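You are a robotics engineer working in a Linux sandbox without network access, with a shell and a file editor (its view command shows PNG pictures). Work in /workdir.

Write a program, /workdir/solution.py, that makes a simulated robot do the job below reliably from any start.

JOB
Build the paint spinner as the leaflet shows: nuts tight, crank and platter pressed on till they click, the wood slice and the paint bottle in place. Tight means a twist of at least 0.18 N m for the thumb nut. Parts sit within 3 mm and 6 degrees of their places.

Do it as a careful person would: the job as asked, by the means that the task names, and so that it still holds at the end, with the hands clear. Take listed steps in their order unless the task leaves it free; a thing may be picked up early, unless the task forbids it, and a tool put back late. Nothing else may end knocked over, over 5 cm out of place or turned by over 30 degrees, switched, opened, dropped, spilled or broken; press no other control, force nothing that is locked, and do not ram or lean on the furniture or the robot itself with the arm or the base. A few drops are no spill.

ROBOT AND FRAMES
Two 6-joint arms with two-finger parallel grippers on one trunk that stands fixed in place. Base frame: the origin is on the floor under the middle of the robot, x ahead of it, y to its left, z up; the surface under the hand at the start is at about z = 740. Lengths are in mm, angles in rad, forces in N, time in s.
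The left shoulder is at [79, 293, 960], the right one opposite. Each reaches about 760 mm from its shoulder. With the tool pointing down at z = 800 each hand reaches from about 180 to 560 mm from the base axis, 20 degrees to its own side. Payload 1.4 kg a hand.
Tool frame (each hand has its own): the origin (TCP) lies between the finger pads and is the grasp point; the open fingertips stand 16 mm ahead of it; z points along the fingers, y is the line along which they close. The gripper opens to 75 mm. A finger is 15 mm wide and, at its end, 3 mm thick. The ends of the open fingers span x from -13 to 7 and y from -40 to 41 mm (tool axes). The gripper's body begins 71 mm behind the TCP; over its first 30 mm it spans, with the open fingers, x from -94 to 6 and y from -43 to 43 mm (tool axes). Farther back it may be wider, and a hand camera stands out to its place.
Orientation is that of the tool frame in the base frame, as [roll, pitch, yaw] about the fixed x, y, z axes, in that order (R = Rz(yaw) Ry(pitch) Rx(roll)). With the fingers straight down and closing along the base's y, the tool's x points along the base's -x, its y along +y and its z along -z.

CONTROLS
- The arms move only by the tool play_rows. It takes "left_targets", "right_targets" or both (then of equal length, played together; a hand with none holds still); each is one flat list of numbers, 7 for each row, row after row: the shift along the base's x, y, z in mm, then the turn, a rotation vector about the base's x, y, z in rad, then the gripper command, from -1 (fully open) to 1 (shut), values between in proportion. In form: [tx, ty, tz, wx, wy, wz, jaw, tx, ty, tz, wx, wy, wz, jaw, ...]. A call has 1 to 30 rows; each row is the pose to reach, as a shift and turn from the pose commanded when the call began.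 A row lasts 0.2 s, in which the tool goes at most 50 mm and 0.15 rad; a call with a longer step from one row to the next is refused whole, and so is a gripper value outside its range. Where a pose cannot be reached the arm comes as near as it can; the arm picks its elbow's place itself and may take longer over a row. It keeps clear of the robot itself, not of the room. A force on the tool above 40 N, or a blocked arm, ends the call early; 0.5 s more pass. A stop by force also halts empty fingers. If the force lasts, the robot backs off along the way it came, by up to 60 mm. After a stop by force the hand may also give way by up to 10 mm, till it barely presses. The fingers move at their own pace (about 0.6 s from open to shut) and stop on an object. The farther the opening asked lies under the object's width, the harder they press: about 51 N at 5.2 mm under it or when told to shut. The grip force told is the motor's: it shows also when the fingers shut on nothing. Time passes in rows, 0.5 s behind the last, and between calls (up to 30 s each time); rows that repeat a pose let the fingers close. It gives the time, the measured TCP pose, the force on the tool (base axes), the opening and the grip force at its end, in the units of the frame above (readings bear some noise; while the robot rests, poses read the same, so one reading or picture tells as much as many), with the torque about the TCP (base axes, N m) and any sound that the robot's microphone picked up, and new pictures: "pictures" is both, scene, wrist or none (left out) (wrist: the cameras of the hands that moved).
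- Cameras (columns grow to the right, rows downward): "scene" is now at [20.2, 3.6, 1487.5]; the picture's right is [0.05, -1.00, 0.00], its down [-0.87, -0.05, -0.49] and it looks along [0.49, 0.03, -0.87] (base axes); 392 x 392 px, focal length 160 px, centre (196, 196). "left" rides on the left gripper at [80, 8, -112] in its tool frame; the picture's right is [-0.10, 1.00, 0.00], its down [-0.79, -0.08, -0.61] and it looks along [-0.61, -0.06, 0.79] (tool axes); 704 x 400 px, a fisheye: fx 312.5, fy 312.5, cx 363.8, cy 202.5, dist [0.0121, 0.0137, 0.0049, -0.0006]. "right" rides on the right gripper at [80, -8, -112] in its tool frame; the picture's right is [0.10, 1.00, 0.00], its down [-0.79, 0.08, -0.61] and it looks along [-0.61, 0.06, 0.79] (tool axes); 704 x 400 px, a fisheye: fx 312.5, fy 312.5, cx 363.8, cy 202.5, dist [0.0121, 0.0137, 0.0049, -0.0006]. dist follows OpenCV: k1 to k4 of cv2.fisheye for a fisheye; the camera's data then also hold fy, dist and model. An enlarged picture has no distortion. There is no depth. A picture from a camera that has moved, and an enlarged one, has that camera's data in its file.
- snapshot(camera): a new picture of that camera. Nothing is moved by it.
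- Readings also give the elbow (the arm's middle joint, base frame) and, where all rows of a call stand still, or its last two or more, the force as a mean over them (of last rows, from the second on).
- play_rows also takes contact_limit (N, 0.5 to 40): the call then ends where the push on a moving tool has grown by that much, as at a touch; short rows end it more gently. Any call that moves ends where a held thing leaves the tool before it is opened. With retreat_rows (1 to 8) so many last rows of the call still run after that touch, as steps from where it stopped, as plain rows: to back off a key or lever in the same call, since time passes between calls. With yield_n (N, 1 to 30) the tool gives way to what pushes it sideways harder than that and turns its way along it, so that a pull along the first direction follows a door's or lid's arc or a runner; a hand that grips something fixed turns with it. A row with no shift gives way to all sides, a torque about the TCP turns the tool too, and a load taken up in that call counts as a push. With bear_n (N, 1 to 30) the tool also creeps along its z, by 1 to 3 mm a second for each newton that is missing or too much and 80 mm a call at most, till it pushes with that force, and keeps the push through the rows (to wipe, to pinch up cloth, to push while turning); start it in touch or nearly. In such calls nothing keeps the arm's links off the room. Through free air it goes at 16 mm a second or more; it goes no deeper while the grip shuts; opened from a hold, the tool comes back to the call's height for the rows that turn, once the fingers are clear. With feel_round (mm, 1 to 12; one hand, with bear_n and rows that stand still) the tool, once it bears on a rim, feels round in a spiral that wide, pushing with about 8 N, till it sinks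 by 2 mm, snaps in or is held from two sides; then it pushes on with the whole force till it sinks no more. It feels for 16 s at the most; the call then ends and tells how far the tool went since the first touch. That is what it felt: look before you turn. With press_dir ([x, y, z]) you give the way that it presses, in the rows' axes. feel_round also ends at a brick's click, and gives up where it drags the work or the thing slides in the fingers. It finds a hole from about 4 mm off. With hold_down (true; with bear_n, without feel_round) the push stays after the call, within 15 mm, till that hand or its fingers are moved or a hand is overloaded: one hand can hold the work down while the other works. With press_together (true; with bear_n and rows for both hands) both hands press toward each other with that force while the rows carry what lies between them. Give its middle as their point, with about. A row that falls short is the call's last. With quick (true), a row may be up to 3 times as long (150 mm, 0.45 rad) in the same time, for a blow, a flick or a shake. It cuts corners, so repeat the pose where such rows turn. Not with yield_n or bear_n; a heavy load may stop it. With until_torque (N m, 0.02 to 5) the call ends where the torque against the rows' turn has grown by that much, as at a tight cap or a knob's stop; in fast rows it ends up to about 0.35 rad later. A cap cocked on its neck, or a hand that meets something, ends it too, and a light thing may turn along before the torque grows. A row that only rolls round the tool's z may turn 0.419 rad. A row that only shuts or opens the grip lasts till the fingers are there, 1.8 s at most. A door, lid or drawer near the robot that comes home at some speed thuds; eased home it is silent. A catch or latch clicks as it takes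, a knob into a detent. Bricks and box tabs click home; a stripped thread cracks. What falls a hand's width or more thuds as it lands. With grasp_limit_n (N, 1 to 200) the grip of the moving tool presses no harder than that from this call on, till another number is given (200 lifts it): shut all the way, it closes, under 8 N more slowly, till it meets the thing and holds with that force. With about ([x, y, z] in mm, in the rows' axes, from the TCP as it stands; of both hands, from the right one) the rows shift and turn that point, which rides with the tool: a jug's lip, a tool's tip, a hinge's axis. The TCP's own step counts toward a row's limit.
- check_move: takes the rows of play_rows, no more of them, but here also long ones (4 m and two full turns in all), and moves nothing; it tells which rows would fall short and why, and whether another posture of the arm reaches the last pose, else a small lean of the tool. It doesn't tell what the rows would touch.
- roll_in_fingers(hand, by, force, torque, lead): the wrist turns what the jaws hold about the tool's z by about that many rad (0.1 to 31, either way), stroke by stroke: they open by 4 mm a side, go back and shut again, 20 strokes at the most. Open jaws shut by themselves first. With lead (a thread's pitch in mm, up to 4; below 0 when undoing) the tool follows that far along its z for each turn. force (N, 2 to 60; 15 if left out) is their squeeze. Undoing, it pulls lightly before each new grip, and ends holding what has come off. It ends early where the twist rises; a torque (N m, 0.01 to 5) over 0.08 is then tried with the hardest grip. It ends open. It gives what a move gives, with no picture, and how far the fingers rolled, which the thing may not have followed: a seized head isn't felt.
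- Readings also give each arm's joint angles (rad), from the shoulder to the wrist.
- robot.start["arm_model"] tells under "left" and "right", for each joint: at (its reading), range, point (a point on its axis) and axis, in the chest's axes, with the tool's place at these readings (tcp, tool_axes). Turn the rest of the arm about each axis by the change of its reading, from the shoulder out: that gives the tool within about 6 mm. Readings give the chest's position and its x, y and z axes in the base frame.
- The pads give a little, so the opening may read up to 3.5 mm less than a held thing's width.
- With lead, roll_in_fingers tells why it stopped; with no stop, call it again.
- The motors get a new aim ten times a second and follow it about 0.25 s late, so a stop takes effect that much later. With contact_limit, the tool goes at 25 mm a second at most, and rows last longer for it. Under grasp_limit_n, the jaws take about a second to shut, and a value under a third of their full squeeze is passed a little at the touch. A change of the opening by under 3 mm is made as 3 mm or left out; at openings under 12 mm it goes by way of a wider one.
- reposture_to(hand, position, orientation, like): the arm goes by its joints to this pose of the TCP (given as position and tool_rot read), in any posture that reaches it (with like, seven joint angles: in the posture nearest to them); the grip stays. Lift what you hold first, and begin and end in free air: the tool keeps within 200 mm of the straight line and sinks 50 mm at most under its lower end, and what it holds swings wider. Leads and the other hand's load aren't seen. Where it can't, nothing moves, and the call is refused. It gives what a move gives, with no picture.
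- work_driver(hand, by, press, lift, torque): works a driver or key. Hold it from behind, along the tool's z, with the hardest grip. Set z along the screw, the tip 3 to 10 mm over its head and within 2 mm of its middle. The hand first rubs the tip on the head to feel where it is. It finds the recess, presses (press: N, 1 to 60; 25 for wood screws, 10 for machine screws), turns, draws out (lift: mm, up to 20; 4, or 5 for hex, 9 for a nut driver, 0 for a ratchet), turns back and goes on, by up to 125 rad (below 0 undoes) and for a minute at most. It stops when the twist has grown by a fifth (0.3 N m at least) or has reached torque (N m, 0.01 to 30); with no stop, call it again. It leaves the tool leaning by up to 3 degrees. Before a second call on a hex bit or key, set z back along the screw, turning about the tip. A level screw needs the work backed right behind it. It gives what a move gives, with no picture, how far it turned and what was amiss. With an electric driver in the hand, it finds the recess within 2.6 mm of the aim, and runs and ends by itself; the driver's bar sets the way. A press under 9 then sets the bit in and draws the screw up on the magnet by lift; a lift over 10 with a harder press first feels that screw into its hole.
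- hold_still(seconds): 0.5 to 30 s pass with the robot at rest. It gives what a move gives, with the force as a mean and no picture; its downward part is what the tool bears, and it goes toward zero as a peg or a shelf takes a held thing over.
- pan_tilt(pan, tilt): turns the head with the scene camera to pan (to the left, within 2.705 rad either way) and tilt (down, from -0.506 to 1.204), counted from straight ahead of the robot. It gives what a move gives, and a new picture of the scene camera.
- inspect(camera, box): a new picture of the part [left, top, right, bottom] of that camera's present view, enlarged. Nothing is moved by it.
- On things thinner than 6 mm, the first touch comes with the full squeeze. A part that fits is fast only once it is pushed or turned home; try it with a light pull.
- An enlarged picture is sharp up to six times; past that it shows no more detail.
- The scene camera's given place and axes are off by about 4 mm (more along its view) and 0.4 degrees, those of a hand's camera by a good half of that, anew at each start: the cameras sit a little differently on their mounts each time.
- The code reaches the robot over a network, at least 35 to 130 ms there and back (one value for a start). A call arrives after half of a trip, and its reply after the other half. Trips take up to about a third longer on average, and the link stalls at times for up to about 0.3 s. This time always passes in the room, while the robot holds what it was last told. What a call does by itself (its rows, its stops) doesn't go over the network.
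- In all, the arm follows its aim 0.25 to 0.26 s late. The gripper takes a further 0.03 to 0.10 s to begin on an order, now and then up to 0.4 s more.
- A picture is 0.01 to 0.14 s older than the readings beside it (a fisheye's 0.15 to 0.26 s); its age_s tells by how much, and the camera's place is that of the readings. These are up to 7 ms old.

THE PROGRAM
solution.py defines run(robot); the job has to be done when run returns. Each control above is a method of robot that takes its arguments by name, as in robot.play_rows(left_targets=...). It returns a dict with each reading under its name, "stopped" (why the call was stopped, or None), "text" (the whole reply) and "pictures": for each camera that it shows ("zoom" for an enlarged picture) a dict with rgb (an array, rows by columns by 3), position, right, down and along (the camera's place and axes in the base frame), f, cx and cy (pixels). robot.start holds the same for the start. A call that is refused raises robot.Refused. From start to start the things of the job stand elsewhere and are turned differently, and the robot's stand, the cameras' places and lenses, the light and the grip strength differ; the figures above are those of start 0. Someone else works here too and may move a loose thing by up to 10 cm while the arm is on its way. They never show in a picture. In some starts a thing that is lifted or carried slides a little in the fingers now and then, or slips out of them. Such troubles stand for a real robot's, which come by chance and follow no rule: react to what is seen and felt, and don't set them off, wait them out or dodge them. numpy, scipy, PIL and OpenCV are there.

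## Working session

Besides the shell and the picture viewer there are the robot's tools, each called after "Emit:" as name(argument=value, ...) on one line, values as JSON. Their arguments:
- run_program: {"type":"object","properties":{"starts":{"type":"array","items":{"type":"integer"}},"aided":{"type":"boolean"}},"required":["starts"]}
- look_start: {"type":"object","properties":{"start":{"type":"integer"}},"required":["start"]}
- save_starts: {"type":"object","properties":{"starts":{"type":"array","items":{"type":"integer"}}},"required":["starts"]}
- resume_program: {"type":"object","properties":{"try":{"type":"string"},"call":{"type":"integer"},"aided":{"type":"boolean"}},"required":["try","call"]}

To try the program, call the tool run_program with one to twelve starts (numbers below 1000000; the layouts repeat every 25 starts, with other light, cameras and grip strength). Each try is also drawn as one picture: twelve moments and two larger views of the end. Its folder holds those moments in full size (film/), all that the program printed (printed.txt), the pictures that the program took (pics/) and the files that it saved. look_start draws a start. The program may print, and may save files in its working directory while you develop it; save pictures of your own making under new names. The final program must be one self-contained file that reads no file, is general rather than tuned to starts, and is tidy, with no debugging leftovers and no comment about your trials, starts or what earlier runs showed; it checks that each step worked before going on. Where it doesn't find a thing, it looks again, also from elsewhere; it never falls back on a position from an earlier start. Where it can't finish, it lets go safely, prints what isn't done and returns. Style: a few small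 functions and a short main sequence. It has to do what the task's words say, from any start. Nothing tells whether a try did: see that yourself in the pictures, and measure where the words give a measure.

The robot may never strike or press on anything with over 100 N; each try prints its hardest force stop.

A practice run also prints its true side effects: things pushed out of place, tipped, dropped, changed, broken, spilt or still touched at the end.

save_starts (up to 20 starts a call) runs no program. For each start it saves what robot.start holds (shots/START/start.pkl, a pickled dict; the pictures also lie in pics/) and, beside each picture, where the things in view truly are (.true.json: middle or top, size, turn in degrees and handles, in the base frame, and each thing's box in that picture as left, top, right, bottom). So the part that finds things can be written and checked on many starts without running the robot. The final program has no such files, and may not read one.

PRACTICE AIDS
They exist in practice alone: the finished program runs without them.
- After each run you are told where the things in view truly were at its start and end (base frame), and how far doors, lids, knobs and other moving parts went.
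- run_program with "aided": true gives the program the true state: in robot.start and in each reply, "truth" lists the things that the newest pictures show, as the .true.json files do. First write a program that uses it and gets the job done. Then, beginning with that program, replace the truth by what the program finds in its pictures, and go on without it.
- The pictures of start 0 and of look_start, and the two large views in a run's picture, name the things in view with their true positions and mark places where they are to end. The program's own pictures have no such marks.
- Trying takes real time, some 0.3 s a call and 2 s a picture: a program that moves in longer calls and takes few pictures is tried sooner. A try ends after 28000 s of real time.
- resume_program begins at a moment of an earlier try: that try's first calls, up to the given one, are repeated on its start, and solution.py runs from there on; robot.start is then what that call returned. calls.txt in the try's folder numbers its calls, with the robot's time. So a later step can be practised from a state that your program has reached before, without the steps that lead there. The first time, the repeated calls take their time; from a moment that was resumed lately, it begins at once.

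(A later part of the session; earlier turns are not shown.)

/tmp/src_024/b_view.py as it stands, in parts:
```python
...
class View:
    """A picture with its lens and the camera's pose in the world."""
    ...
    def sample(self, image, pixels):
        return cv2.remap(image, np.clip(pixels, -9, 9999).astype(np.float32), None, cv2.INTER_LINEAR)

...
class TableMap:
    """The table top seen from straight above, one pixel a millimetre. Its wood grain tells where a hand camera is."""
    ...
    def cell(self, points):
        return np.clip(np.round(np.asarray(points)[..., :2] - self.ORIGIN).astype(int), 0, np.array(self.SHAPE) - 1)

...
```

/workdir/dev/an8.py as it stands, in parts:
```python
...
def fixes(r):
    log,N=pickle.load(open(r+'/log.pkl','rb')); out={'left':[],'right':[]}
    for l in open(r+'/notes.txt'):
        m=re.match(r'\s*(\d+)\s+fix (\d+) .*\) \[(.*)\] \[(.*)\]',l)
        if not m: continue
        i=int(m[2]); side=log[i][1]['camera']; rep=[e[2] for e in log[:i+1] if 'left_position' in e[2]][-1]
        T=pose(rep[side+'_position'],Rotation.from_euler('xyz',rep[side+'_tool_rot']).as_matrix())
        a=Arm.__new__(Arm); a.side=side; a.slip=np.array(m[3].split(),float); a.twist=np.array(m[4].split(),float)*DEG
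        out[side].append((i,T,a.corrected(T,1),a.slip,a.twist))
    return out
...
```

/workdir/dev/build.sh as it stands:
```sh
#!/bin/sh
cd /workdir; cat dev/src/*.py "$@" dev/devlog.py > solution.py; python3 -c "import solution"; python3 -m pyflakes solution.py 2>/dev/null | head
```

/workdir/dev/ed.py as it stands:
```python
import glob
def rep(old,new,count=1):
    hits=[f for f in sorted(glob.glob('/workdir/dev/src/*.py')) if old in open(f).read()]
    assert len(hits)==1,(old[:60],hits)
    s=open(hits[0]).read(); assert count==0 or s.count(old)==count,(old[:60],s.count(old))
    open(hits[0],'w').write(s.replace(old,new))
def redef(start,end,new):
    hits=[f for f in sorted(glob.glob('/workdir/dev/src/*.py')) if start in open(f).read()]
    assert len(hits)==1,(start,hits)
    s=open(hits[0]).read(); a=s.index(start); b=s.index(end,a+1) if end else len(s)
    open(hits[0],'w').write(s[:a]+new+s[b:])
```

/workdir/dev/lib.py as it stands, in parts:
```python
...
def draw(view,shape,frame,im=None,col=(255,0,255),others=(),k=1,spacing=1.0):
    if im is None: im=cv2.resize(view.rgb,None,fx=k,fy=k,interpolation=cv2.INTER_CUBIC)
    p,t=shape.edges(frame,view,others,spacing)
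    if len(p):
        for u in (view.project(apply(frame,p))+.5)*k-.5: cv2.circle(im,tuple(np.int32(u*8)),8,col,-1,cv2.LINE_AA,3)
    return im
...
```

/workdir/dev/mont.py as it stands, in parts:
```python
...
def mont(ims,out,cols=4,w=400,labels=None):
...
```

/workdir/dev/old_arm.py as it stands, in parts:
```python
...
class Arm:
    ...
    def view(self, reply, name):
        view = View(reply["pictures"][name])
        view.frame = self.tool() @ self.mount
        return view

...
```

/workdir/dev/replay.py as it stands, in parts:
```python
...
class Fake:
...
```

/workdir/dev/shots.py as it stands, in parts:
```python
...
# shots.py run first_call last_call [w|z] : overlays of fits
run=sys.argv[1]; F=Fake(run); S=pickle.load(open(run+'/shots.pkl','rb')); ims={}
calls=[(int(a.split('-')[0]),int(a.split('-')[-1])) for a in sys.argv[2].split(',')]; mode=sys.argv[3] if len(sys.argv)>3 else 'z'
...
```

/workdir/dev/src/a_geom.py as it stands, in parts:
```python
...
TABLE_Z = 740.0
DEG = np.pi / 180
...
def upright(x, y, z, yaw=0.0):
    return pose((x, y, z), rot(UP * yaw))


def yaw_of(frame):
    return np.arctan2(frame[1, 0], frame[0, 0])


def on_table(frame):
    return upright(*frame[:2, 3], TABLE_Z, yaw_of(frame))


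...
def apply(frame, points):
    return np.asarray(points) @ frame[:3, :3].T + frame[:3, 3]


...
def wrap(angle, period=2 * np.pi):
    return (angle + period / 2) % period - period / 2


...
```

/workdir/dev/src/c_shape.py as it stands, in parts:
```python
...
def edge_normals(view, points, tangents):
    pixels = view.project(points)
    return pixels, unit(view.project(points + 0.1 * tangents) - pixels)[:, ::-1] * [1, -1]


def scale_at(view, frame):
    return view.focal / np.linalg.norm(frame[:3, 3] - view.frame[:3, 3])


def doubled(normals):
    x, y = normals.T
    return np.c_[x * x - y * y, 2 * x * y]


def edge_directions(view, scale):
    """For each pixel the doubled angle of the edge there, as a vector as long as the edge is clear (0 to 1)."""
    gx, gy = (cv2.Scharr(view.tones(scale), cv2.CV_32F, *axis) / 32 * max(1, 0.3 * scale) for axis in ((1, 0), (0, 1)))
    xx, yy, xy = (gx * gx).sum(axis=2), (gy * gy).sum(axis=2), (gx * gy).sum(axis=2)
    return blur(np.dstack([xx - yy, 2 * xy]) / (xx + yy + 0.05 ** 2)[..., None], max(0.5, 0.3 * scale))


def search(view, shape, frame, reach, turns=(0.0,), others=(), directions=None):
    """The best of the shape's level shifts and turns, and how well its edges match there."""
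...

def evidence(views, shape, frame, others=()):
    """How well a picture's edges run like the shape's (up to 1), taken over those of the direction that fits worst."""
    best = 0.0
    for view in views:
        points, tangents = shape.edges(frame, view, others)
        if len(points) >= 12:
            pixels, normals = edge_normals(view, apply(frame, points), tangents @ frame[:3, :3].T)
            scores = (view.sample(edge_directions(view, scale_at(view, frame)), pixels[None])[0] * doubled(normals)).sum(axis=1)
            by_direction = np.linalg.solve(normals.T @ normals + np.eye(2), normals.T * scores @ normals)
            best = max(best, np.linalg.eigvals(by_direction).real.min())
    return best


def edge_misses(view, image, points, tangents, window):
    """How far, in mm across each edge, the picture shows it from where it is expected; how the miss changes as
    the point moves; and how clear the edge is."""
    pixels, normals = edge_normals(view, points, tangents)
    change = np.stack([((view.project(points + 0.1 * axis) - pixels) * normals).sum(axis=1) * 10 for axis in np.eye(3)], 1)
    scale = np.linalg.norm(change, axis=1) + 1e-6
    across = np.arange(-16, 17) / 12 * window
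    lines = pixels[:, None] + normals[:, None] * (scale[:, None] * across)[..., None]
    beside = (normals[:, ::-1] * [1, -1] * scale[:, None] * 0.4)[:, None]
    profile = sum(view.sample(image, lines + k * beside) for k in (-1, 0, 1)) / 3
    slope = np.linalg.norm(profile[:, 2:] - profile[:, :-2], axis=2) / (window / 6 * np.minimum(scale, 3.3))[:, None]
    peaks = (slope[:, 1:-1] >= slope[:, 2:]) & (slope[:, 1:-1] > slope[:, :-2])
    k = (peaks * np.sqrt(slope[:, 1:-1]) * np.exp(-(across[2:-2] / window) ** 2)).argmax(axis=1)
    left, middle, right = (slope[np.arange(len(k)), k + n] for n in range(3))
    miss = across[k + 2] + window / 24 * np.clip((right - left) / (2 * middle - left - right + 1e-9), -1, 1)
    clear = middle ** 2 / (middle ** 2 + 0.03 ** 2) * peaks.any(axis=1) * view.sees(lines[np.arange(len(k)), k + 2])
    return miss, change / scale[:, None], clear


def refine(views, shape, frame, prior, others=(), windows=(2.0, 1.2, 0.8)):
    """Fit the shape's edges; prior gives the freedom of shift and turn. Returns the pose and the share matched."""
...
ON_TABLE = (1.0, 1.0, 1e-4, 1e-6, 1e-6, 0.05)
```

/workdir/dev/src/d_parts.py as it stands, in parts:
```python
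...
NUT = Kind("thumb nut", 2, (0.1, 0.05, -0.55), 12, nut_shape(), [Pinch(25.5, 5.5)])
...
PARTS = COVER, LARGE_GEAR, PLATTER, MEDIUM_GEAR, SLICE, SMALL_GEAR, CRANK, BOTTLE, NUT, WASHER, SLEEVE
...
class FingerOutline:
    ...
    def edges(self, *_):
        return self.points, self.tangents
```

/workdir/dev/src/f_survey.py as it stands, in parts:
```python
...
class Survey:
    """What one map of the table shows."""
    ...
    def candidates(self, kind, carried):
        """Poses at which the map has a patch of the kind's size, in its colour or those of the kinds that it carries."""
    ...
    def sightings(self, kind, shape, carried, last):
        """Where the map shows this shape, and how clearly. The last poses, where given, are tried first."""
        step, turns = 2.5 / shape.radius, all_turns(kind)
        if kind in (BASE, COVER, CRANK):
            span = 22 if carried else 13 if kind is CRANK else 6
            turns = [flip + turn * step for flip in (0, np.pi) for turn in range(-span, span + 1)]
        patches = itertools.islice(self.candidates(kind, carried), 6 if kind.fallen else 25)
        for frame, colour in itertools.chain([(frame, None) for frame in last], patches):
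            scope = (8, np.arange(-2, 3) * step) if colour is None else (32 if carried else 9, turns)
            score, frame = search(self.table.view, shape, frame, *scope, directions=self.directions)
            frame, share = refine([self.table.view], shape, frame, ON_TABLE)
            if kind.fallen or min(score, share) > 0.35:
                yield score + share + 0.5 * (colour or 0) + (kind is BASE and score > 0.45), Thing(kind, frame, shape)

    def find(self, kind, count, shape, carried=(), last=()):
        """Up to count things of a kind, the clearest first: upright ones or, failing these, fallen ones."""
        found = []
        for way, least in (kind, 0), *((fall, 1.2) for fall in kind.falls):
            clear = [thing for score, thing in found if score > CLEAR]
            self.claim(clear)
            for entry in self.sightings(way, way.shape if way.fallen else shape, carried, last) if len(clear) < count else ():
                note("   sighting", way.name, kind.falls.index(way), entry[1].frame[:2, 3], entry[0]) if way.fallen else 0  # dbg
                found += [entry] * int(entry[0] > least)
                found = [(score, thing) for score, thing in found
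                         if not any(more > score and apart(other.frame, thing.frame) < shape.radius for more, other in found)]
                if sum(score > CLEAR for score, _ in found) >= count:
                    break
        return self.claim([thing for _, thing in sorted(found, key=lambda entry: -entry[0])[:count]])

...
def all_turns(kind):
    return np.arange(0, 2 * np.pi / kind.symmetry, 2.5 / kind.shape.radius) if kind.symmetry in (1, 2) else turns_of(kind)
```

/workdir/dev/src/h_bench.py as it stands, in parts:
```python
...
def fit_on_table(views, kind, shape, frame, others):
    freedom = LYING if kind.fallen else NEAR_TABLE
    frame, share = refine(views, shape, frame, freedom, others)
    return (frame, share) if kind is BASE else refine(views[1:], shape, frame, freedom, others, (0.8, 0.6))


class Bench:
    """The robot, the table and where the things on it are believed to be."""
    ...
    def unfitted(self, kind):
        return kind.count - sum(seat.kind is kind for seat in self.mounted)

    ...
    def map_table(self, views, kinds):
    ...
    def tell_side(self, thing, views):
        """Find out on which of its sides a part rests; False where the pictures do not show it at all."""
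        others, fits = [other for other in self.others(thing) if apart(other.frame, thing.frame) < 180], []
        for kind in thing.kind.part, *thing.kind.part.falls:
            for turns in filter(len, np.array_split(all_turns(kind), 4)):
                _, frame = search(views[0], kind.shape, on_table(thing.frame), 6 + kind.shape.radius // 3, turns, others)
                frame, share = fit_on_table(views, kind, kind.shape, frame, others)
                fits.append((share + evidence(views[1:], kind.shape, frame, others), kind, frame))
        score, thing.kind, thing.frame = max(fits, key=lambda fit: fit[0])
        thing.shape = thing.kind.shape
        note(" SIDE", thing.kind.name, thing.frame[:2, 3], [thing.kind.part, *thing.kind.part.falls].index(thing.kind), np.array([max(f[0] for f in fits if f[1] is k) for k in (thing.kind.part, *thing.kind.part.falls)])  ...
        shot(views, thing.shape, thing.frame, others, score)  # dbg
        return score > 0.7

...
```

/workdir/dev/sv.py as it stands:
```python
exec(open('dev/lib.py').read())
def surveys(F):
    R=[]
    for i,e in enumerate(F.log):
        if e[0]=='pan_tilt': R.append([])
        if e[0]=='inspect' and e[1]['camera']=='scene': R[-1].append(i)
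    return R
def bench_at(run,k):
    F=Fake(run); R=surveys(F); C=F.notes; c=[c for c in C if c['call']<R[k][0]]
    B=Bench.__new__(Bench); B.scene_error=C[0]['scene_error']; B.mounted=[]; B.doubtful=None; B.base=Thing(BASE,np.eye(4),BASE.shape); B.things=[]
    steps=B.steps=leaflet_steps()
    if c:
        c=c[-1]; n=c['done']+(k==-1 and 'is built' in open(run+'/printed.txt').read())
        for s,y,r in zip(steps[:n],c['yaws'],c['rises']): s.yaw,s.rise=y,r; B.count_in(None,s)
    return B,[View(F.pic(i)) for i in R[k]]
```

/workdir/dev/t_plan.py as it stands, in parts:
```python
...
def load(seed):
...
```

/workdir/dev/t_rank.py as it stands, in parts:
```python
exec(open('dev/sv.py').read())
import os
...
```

View /tmp/o.png

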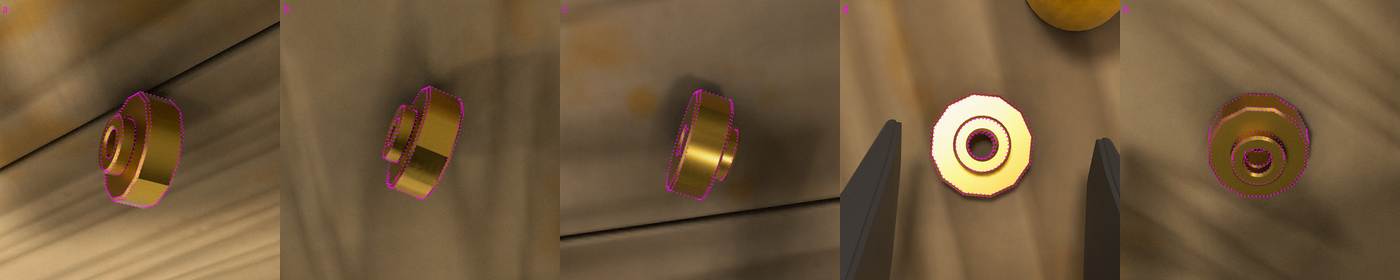

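```bash
cd /workdir; cat > /tmp/a.py <<'E'
exec(open('dev/sv.py').read())
import re
seen=set()
for run in sorted(glob.glob('runs/02[5-9]_*')):
    F=Fake(run); S=pickle.load(open(run+'/shots.pkl','rb'))
    for l in open(run+'/notes.txt'):
        m=re.match(r' *(\d+)  SIDE ([a-z ]+) \[ *([-\d.]+) +([-\d.]+) *\] (\d) \[(.*)\]',l)
        if not m or max(map(float,m[6].split()))<70: continue
        key=(m[2],round(float(m[3])/10),round(float(m[4])/10),m[5])
        if key in seen or (m[2]=='crank' and len([k for k in seen if k[0]=='crank'])>5): continue
        seen.add(key); call=int(m[1]); part=[k for k in PARTS if k.name==m[2]][0]
        out,frame,_=[s for s in S if s[0][1][0]==call][0]
        views=[]
        for c,fr,_ in out:
            v=View(F.pic(c)); v.frame=fr; views.append(v)
        fits=[]
        for n,k in enumerate((part,*part.falls)):
            for turns in filter(len,np.array_split(all_turns(k),4)):
                sc,f=search(views[0],k.shape,on_table(frame),6+k.shape.radius//3,turns); f,sh=fit_on_table(views,k,k.shape,f,())
                p,t=k.shape.edges(f,views[1],(),1.0); px,nr=edge_normals(views[1],apply(f,p),t@f[:3,:3].T)
                d=(views[1].sample(edge_directions(views[1],scale_at(views[1],f)),px[None])[0]*doubled(nr)).sum(axis=1)
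                ev=evidence(views[1:],k.shape,f)
                fits.append((n,yaw_of(f),sh+ev,len(p)*(sh-0.4),len(p)*(sh+ev-0.6),(d-0.15).sum()))
        fits=np.array(fits); o=f'{run[5:8]} {call:3d} {m[2][:9]:9s} was {m[5]}'
        for c in range(2,6):
            b=fits[fits[:,c].argmax()]; k=(part,*part.falls)[int(b[0])]
            r=fits[(fits[:,0]!=b[0])|((k.symmetry==1)&(np.abs(wrap(fits[:,1]-b[1]))>0.5))]; s=r[r[:,c].argmax()]
            o+=' | %d@%4d %.2f(%d)'%(b[0],b[1]/DEG,s[c]/b[c],s[0])
        print(o,flush=True)
E
time python3 /tmp/a.py
```

```text
025  49 sleeve    was 0 | 0@   0 0.37(1) | 0@   0 0.11(1) | 0@   0 -0.03(1) | 0@   0 0.16(1)
025  91 thumb nut was 0 | 0@ -18 0.62(2) | 0@ -18 0.34(2) | 0@ -18 0.46(2) | 0@ -18 0.71(2)
025  95 thumb nut was 0 | 0@  11 0.59(2) | 0@  11 0.18(2) | 0@  11 0.39(2) | 0@  11 0.71(2)
025 137 paint bot was 1 | 1@ 157 0.43(0) | 1@ 157 0.17(0) | 1@ 157 -0.30(0) | 1@ 157 0.10(0)
025 178 paint bot was 0 | 0@   0 0.37(1) | 0@   0 -0.08(1) | 0@   0 -0.14(1) | 0@   0 -0.02(1)
025 222 crank     was 0 | 0@   4 0.62(0) | 0@   4 0.36(0) | 0@   4 0.25(0) | 0@   4 0.36(1)
025 264 small gea was 0 | 0@  -8 0.33(1) | 0@  -8 -0.09(1) | 0@  -8 -0.16(1) | 0@  -8 0.07(1)
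025 305 platter   was 0 | 0@   0 0.63(1) | 0@   0 0.20(1) | 0@   0 0.37(1) | 0@   0 0.57(1)
025  52 sleeve    was 0 | 0@  -3 0.41(1) | 0@  -3 0.04(1) | 0@  -3 0.01(1) | 0@  -3 0.17(1)
025  56 sleeve    was 1 | 1@  52 0.38(0) | 1@-126 -0.15(0) | 1@-126 -0.25(0) | 1@-126 -0.09(0)
025  94 sleeve    was 1 | 1@  87 0.29(0) | 1@  87 -0.24(0) | 1@  87 -0.44(0) | 1@  87 -0.17(0)
025 139 sleeve    was 0 | 0@   0 0.43(1) | 0@   0 0.17(1) | 0@   0 0.02(1) | 0@   0 0.27(1)
025 177 thumb nut was 0 | 0@   7 0.59(2) | 0@   7 0.15(2) | 0@   7 0.38(2) | 0@   7 0.69(2)
025 181 thumb nut was 0 | 0@ -16 0.62(2) | 0@ -16 0.25(2) | 0@ -16 0.46(2) | 0@ -15 0.75(2)
025 219 paint bot was 1 | 1@ 102 0.40(1) | 1@ 102 0.08(1) | 1@ 102 -0.45(1) | 1@ 102 0.01(0)
025 262 paint bot was 0 | 0@   2 0.26(1) | 0@   2 -0.27(1) | 0@   2 -0.36(1) | 0@   2 -0.04(1)
025 300 crank     was 3 | 3@ 139 0.64(2) | 3@ 139 0.26(2) | 3@ 139 0.23(2) | 3@ 139 0.54(2)
025 449 platter   was 0 | 0@   0 0.42(1) | 0@   0 -0.07(1) | 0@   0 0.06(1) | 0@   0 0.32(1)
026  53 thumb nut was 0 | 0@ -16 0.64(2) | 0@ -16 0.34(2) | 0@ -16 0.49(2) | 0@ -16 0.73(2)
026  57 thumb nut was 0 | 0@  -8 0.59(2) | 0@  -8 0.22(2) | 0@  -8 0.39(2) | 0@  -8 0.67(2)
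026  94 crank     was 0 | 0@ -88 0.58(0) | 0@ -88 0.33(0) | 0@ -88 0.21(0) | 0@ -88 0.30(0)
026 169 platter   was 0 | 0@  -3 0.63(1) | 0@  -3 0.21(1) | 0@  -3 0.36(1) | 0@  -3 0.61(1)
027  53 small gea was 1 | 1@  96 0.37(1) | 1@  96 -0.01(1) | 1@  96 -0.22(1) | 1@  96 -0.11(1)
027  94 small gea was 0 | 0@   5 0.30(1) | 0@   5 -0.12(1) | 0@   5 -0.18(1) | 0@   5 -0.01(1)
027 137 thumb nut was 1 | 1@-118 0.59(1) | 1@-118 0.11(1) | 1@-118 0.11(1) | 1@-118 0.39(1)
027 260 washer    was 0 | 0@  -2 0.51(1) | 0@  -2 0.09(1) | 0@  -2 0.19(1) | 0@  -2 0.45(1)
027 267 washer    was 0 | 0@  -3 0.42(1) | 0@  -3 -0.04(1) | 0@  -3 0.01(1) | 0@  -3 0.24(1)
027 273 washer    was 1 | 1@  43 0.34(0) | 1@-136 -0.22(0) | 1@-136 -0.22(0) | 1@-136 0.07(0)
027 318 washer    was 0 | 0@   1 0.35(1) | 0@   1 -0.10(1) | 0@   1 -0.05(1) | 0@   1 0.14(1)
028  17 thumb nut was 0 | 0@  -1 0.57(2) | 0@  -1 0.20(2) | 0@  -1 0.35(2) | 0@  -1 0.61(2)
028  21 thumb nut was 2 | 2@ -19 0.76(0) | 2@ -19 0.27(0) | 2@ -19 0.43(0) | 2@ -19 0.60(0)
028  71 thumb nut was 1 | 1@  29 0.99(1) | 1@  29 0.98(1) | 1@  29 0.93(1) | 1@  29 0.76(1)
028 118 thumb nut was 2 | 2@ -25 0.87(0) | 2@ -25 0.45(0) | 2@ -25 0.59(0) | 2@ -25 0.72(0)
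028 168 thumb nut was 1 | 1@ -29 0.88(1) | 1@ -29 0.79(1) | 1@ -29 0.69(1) | 1@ -29 0.60(1)
029  17 crank     was 1 | 1@ 132 0.43(0) | 1@ 132 -0.25(0) | 1@ 132 -0.04(0) | 1@ 132 0.16(0)
029  57 crank     was 1 | 1@ 149 0.49(0) | 1@ 149 -0.08(0) | 1@ 149 0.03(0) | 1@ 149 0.18(0)
029 100 crank     was 0 | 0@ -93 0.51(0) | 0@ -93 0.11(0) | 0@ -93 0.08(0) | 0@ -93 0.31(0)
real	4m48.868s
user	4m22.678s
sys	0m31.733s
```

```bash
cd /workdir; cat > /tmp/e.py <<'E'
exec(open('dev/ed.py').read())
redef("def evidence(views, shape, frame, others=()):","def edge_misses(",'''def agreement(view, shape, frame, others):
    """For each edge point of the shape, how well the picture's edge there runs like it (up to 1), and its normal."""
    points, tangents = shape.edges(frame, view, others)
    if len(points) < 12:
        return np.zeros(1), np.zeros((1, 2))
    pixels, normals = edge_normals(view, apply(frame, points), tangents @ frame[:3, :3].T)
    return (view.sample(edge_directions(view, scale_at(view, frame)), pixels[None])[0] * doubled(normals)).sum(axis=1), normals


def evidence(views, shape, frame, others=()):
    """The agreement in the best of the pictures, taken over the edges of the direction that fits worst."""
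    agreements = [agreement(view, shape, frame, others) for view in views]
    return max(np.linalg.eigvals(np.linalg.solve(normals.T @ normals + np.eye(2), normals.T * scores @ normals)).real.min()
               for scores, normals in agreements)


''')
rep("""                fits.append((share + evidence(views[1:], kind.shape, frame, others), kind, frame))
        score, thing.kind, thing.frame = max(fits, key=lambda fit: fit[0])
""","""                fits.append(((agreement(views[1], kind.shape, frame, others)[0] + 0.5 * share - 0.35).sum(), share, kind, frame))
        _, share, thing.kind, thing.frame = max(fits, key=lambda fit: fit[0])
""")
rep("np.array([max(f[0] for f in fits if f[1] is k) for k in (thing.kind.part, *thing.kind.part.falls)]) * 100)","np.array([max(f[0] for f in fits if f[2] is k) for k in (thing.kind.part, *thing.kind.part.falls)]), share + evidence(views[1:], thing.shape, thing.frame, others))")
rep("thing.frame, others, score)  # dbg\n        return score > 0.7","thing.frame, others, share)  # dbg\n        return share + evidence(views[1:], thing.shape, thing.frame, others) > 0.7")
E
python3 /tmp/e.py; grep sighting runs/028_start197/notes.txt | cut -c1-80 | tail -22; cat > /tmp/a.py <<'E'
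exec(open('dev/sv.py').read())
def note(*a): print(*a)
ims=[]
for run,call,xy in (('runs/028_start197',205,(441,196)),('runs/028_start197',158,(486,162))):
    F=Fake(run); R=surveys(F); r=[r for r in R if r[-1]<=call][-1]
    B=Bench.__new__(Bench); B.table=TableMap([View(F.pic(i)) for i in r])
    S=Survey(B.table); k=NUT.falls[0]
    for f,c in itertools.islice(S.candidates(k,()),12):
        sc,fr=search(B.table.view,k.shape,f,9,all_turns(k),directions=S.directions); fr,sh=refine([B.table.view],k.shape,fr,ON_TABLE)
        print(f[:2,3],c,fr[:2,3],yaw_of(fr)/DEG,sc,sh)
    sc,fr=search(B.table.view,k.shape,upright(*xy,TABLE_Z),9,all_turns(k),directions=S.directions); fr,sh=refine([B.table.view],k.shape,fr,ON_TABLE); print('true',fr[:2,3],yaw_of(fr)/DEG,sc,sh)
    im=draw(B.table.view,k.shape,fr,k=5); i,j=B.table.cell(xy)*5
    ims+=[cv2.resize(B.table.rgb,None,fx=5,fy=5,interpolation=cv2.INTER_CUBIC)[i-250:i+250,j-250:j+250].clip(0,255).astype(np.uint8),im[i-250:i+250,j-250:j+250].clip(0,255).astype(np.uint8)]
mont(ims,'/tmp/o.png',4,350,list('abcd'))
E
python3 /tmp/a.py
```

```text
 205    sighting thumb nut 0 [ 633.4 -340.1] 0.87
 205    sighting thumb nut 0 [ 638.3 -425.8] 0.84
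 205    sighting thumb nut 0 [744.  235.7] 0.74
 205    sighting thumb nut 0 [279.4 349.5] 1.01
 205    sighting thumb nut 1 [ 633.  -317.2] 0.64
 205    sighting thumb nut 1 [ 652.2 -427.7] 0.67
 205    sighting thumb nut 1 [749.5 238.3] 0.68
 205    sighting thumb nut 1 [ 767.2 -381.9] 0.71
 205    sighting thumb nut 1 [ 642.9 -347.1] 0.74
 205    sighting thumb nut 1 [444.7 205.3] 0.97
 221    sighting thumb nut 0 [ 617.5 -323.2] 0.72
 221    sighting thumb nut 0 [ 772.2 -380.6] 0.78
 221    sighting thumb nut 0 [ 636.3 -335.9] 0.84
 221    sighting thumb nut 0 [ 637.5 -426.7] 0.85
 221    sighting thumb nut 0 [279.4 340.5] 1.02
 221    sighting thumb nut 0 [744.  236.5] 0.73
 221    sighting thumb nut 1 [ 633.1 -317.4] 0.63
 221    sighting thumb nut 1 [ 656.  -426.5] 0.69
 221    sighting thumb nut 1 [ 767.1 -381.1] 0.73
 221    sighting thumb nut 1 [749.1 238. ] 0.68
 221    sighting thumb nut 1 [ 643.9 -346.1] 0.73
 221    sighting thumb nut 1 [673.9  52.3] 0.66
[ 818.98 -170.91] 0.6503518 [ 809.54 -171.14] -174.2794605335059 0.2701268266719969 0.6305377130769352
[ 772.1  -165.05] 0.59796995 [ 767.24 -164.82] 178.9469144272818 0.1741540615189968 0.40246016833089393
[ 312.11 -381.86] 0.59773326 [ 314.83 -384.56] 119.21349418225842 0.4530275789651599 0.655275589713148
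[ 379.5  -170.91] 0.5917086 [ 386.24 -161.98] 58.11204374970625 0.29868724399485785 0.5302159557183013
[ 358.99 -144.54] 0.58774495 [ 368.3  -136.62] -123.27979364606702 0.3223729844091379 0.5441055535532436
[795.54   1.95] 0.57771623 [793.27   3.24] 170.30660098956844 0.16905979795521175 0.5192241530801152
[ 411.73 -109.38] 0.51444435 [ 408.49 -102.32] 73.16870968981517 0.2716910739121677 0.6264688825670213
[ 423.45 -124.03] 0.494088 [ 417.88 -130.95] -108.98603570107781 0.28990010826171886 0.5808882208507905
[772.1  -80.08] 0.44882914 [768.47 -89.06] 80.71334619203164 0.42742063073041 0.5793613585710297
[ 625.61 -317.4 ] 0.41752866 [ 616.75 -312.74] 176.57017417096895 0.10935184302509161 0.3929617000953719
[ 763.31 -381.86] 0.37048063 [ 762.17 -387.69] 175.9871792909951 0.08879136621717879 0.4993697006214701
[ 634.39 -422.87] 0.35106212 [ 643.48 -418.88] -15.956620392572502 0.13076194623020107 0.4672696266936335
true [440.18 204.32] 61.076827788886604 0.5495795606931544 0.7400173231104373
[ 818.98 -170.91] 0.6550959 [ 809.82 -171.97] -176.31968586461656 0.2909184600474981 0.6186669561432592
[ 772.1  -165.05] 0.6003669 [ 767.06 -164.36] 176.58180173591714 0.17137765943606317 0.40795475783552454
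[ 312.11 -381.86] 0.59911007 [ 314.84 -384.51] 119.55318309645419 0.46117993739523555 0.6770174325694532
[ 358.99 -144.54] 0.59037775 [ 368.16 -135.58] -122.89014148674775 0.3147619736309445 0.5404529689839686
[ 379.5  -170.91] 0.5878648 [ 388.17 -172.67] -115.87613764839483 0.36348662918202795 0.5959962893290567
[795.54   1.95] 0.57479995 [799.78   0.72] 164.8756745116489 0.16437400478892417 0.5397592611818968
[ 411.73 -109.38] 0.51299137 [ 408.61 -102.33] 73.11275240583213 0.27622645530220813 0.6044314227899623
[ 423.45 -124.03] 0.49064025 [ 417.75 -131.13] -109.29597392043958 0.2943743807636454 0.5266932838669018
[772.1  -80.08] 0.45549205 [777.05 -89.15] -96.32898637959765 0.4360750200005716 0.6783937168381516
[487.9  163.09] 0.44295755 [490.57 164.22] 150.34089117271168 0.5280910239662983 0.752186615283826
[ 625.61 -317.4 ] 0.4062121 [ 616.57 -313.57] 179.93533029508515 0.10865581665760157 0.39124049643910697
[ 634.39 -422.87] 0.35414356 [ 643.27 -424.16] 1.0874579532281436 0.11770814722678673 0.4676604861252592
true [490.66 164.15] 148.14193380763808 0.5040558169038268 0.7629105299335073
```

View /tmp/o.png

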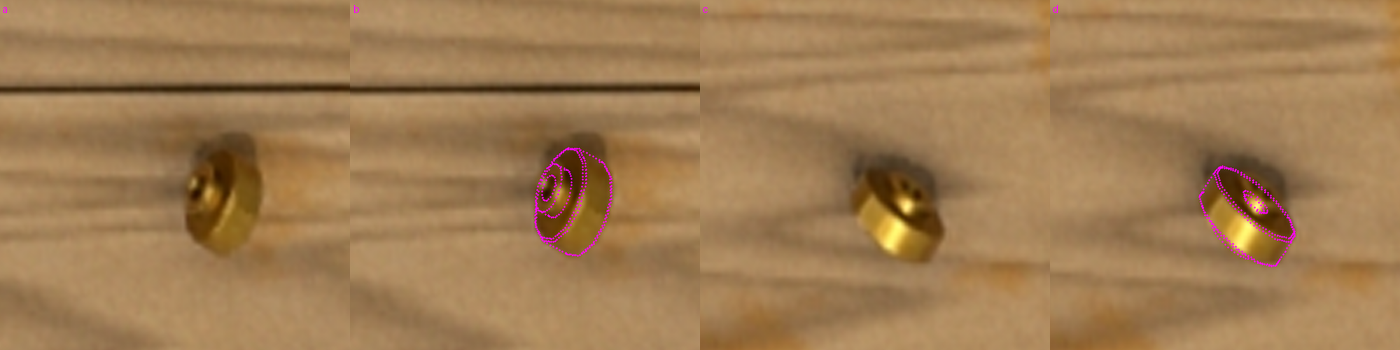

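```bash
cd /workdir; cat > /tmp/e.py <<'E'
exec(open('dev/ed.py').read())
rep("6 if kind.fallen else 25","25")
rep("if way.fallen else 0  # dbg","if way.fallen and entry[0] > 1.1 else 0  # dbg")
E
python3 /tmp/e.py; dev/build.sh; cat dev/t_survey.py | head -30; cat > /tmp/a.py <<'E'
exec(open('dev/sv.py').read())
for run in ['runs/024_start%d'%s for s in (175,178,184,197)]+['runs/023_start163']:
    F=Fake(run); R=surveys(F)
    for k in (0,len(R)//2,-1):
        B,views=bench_at(run,k); t=time.time()
        try: B.map_table(views,PARTS)
        except Failure as e: print(run,k,e); continue
        print(run[5:],k,len(B.mounted),'%.0fs'%(time.time()-t),{p.name:B.unfitted(p)-sum(t.kind is p for t in B.things) for p in PARTS if B.unfitted(p)!=sum(t.kind is p for t in B.things)},[(t.kind.name,t.frame[:2,3]) for t in B.things if t.kind and t.kind.fallen],flush=True)
E
python3 /tmp/a.py
```

```text
exec(open('dev/lib.py').read())
NAMES={'spinner base':'base','thick washer':'washer','spacer sleeve':'sleeve','gear cover':'cover','bare wood slice':'wood slice','paint dropper bottle':'paint bottle'}
ims=[]
for r in sys.argv[1:]:
    F=Fake(r); t0=time.time(); M=TableMap(tiles_of(F)); S=Survey(M); T=[]
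    for k in KINDS: T+=S.find(k,k.count,k.shape)
    L=S.leaflet(); print(r,len(T),round(time.time()-t0,1),L and L.frame[:2,3])
    im=np.clip(M.rgb*(0.5+.5*S.top[...,None]),0,255).astype(np.uint8)
    for t in T+[L]*(L is not None): draw(M.view,t.shape,t.frame,im,spacing=4)
    for t in F.start.get('truth',[]):
        n=NAMES.get(t['name'],t['name']); c=[x for x in T if x.kind.name==n]
        d=min([np.linalg.norm(apply(x.frame,[11*(n=='crank'),0,0])[:2]-t['centre'][:2]) for x in c],default=99)
        dy=wrap(yaw_of(c[0].frame)-t['yaw']*DEG)/DEG if c and c[0].kind.symmetry==1 else 0
        if d>14 or abs(dy)>3: print('  BAD',n,d,dy)
    ims.append(im[::-1,::-1])
mont(ims,'/tmp/o.png',2,950)
024_start175 0 0 9s {} []
024_start175 1 0 9s {} []
024_start175 -1 16 111s {} []
024_start178 0 0 9s {} []
024_start178 5 2 23s {} []
024_start178 -1 2 20s {} []
024_start184 0 0 9s {} []
024_start184 5 7 39s {'sleeve': 1} [('sleeve', array([ 336.72, -225.04]))]
024_start184 -1 7 32s {'sleeve': 1} [('sleeve', array([ 336.69, -225.01]))]
024_start197 0 0 9s {} []
024_start197 5 10 91s {'thumb nut': 1} []
024_start197 -1 10 63s {'thumb nut': 1} []
023_start163 0 0 7s {} []
023_start163 5 12 75s {} []
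Still running in the background as job /tmp/bash_jobs.1000/fe10149d91f5 (pid 11631).
```

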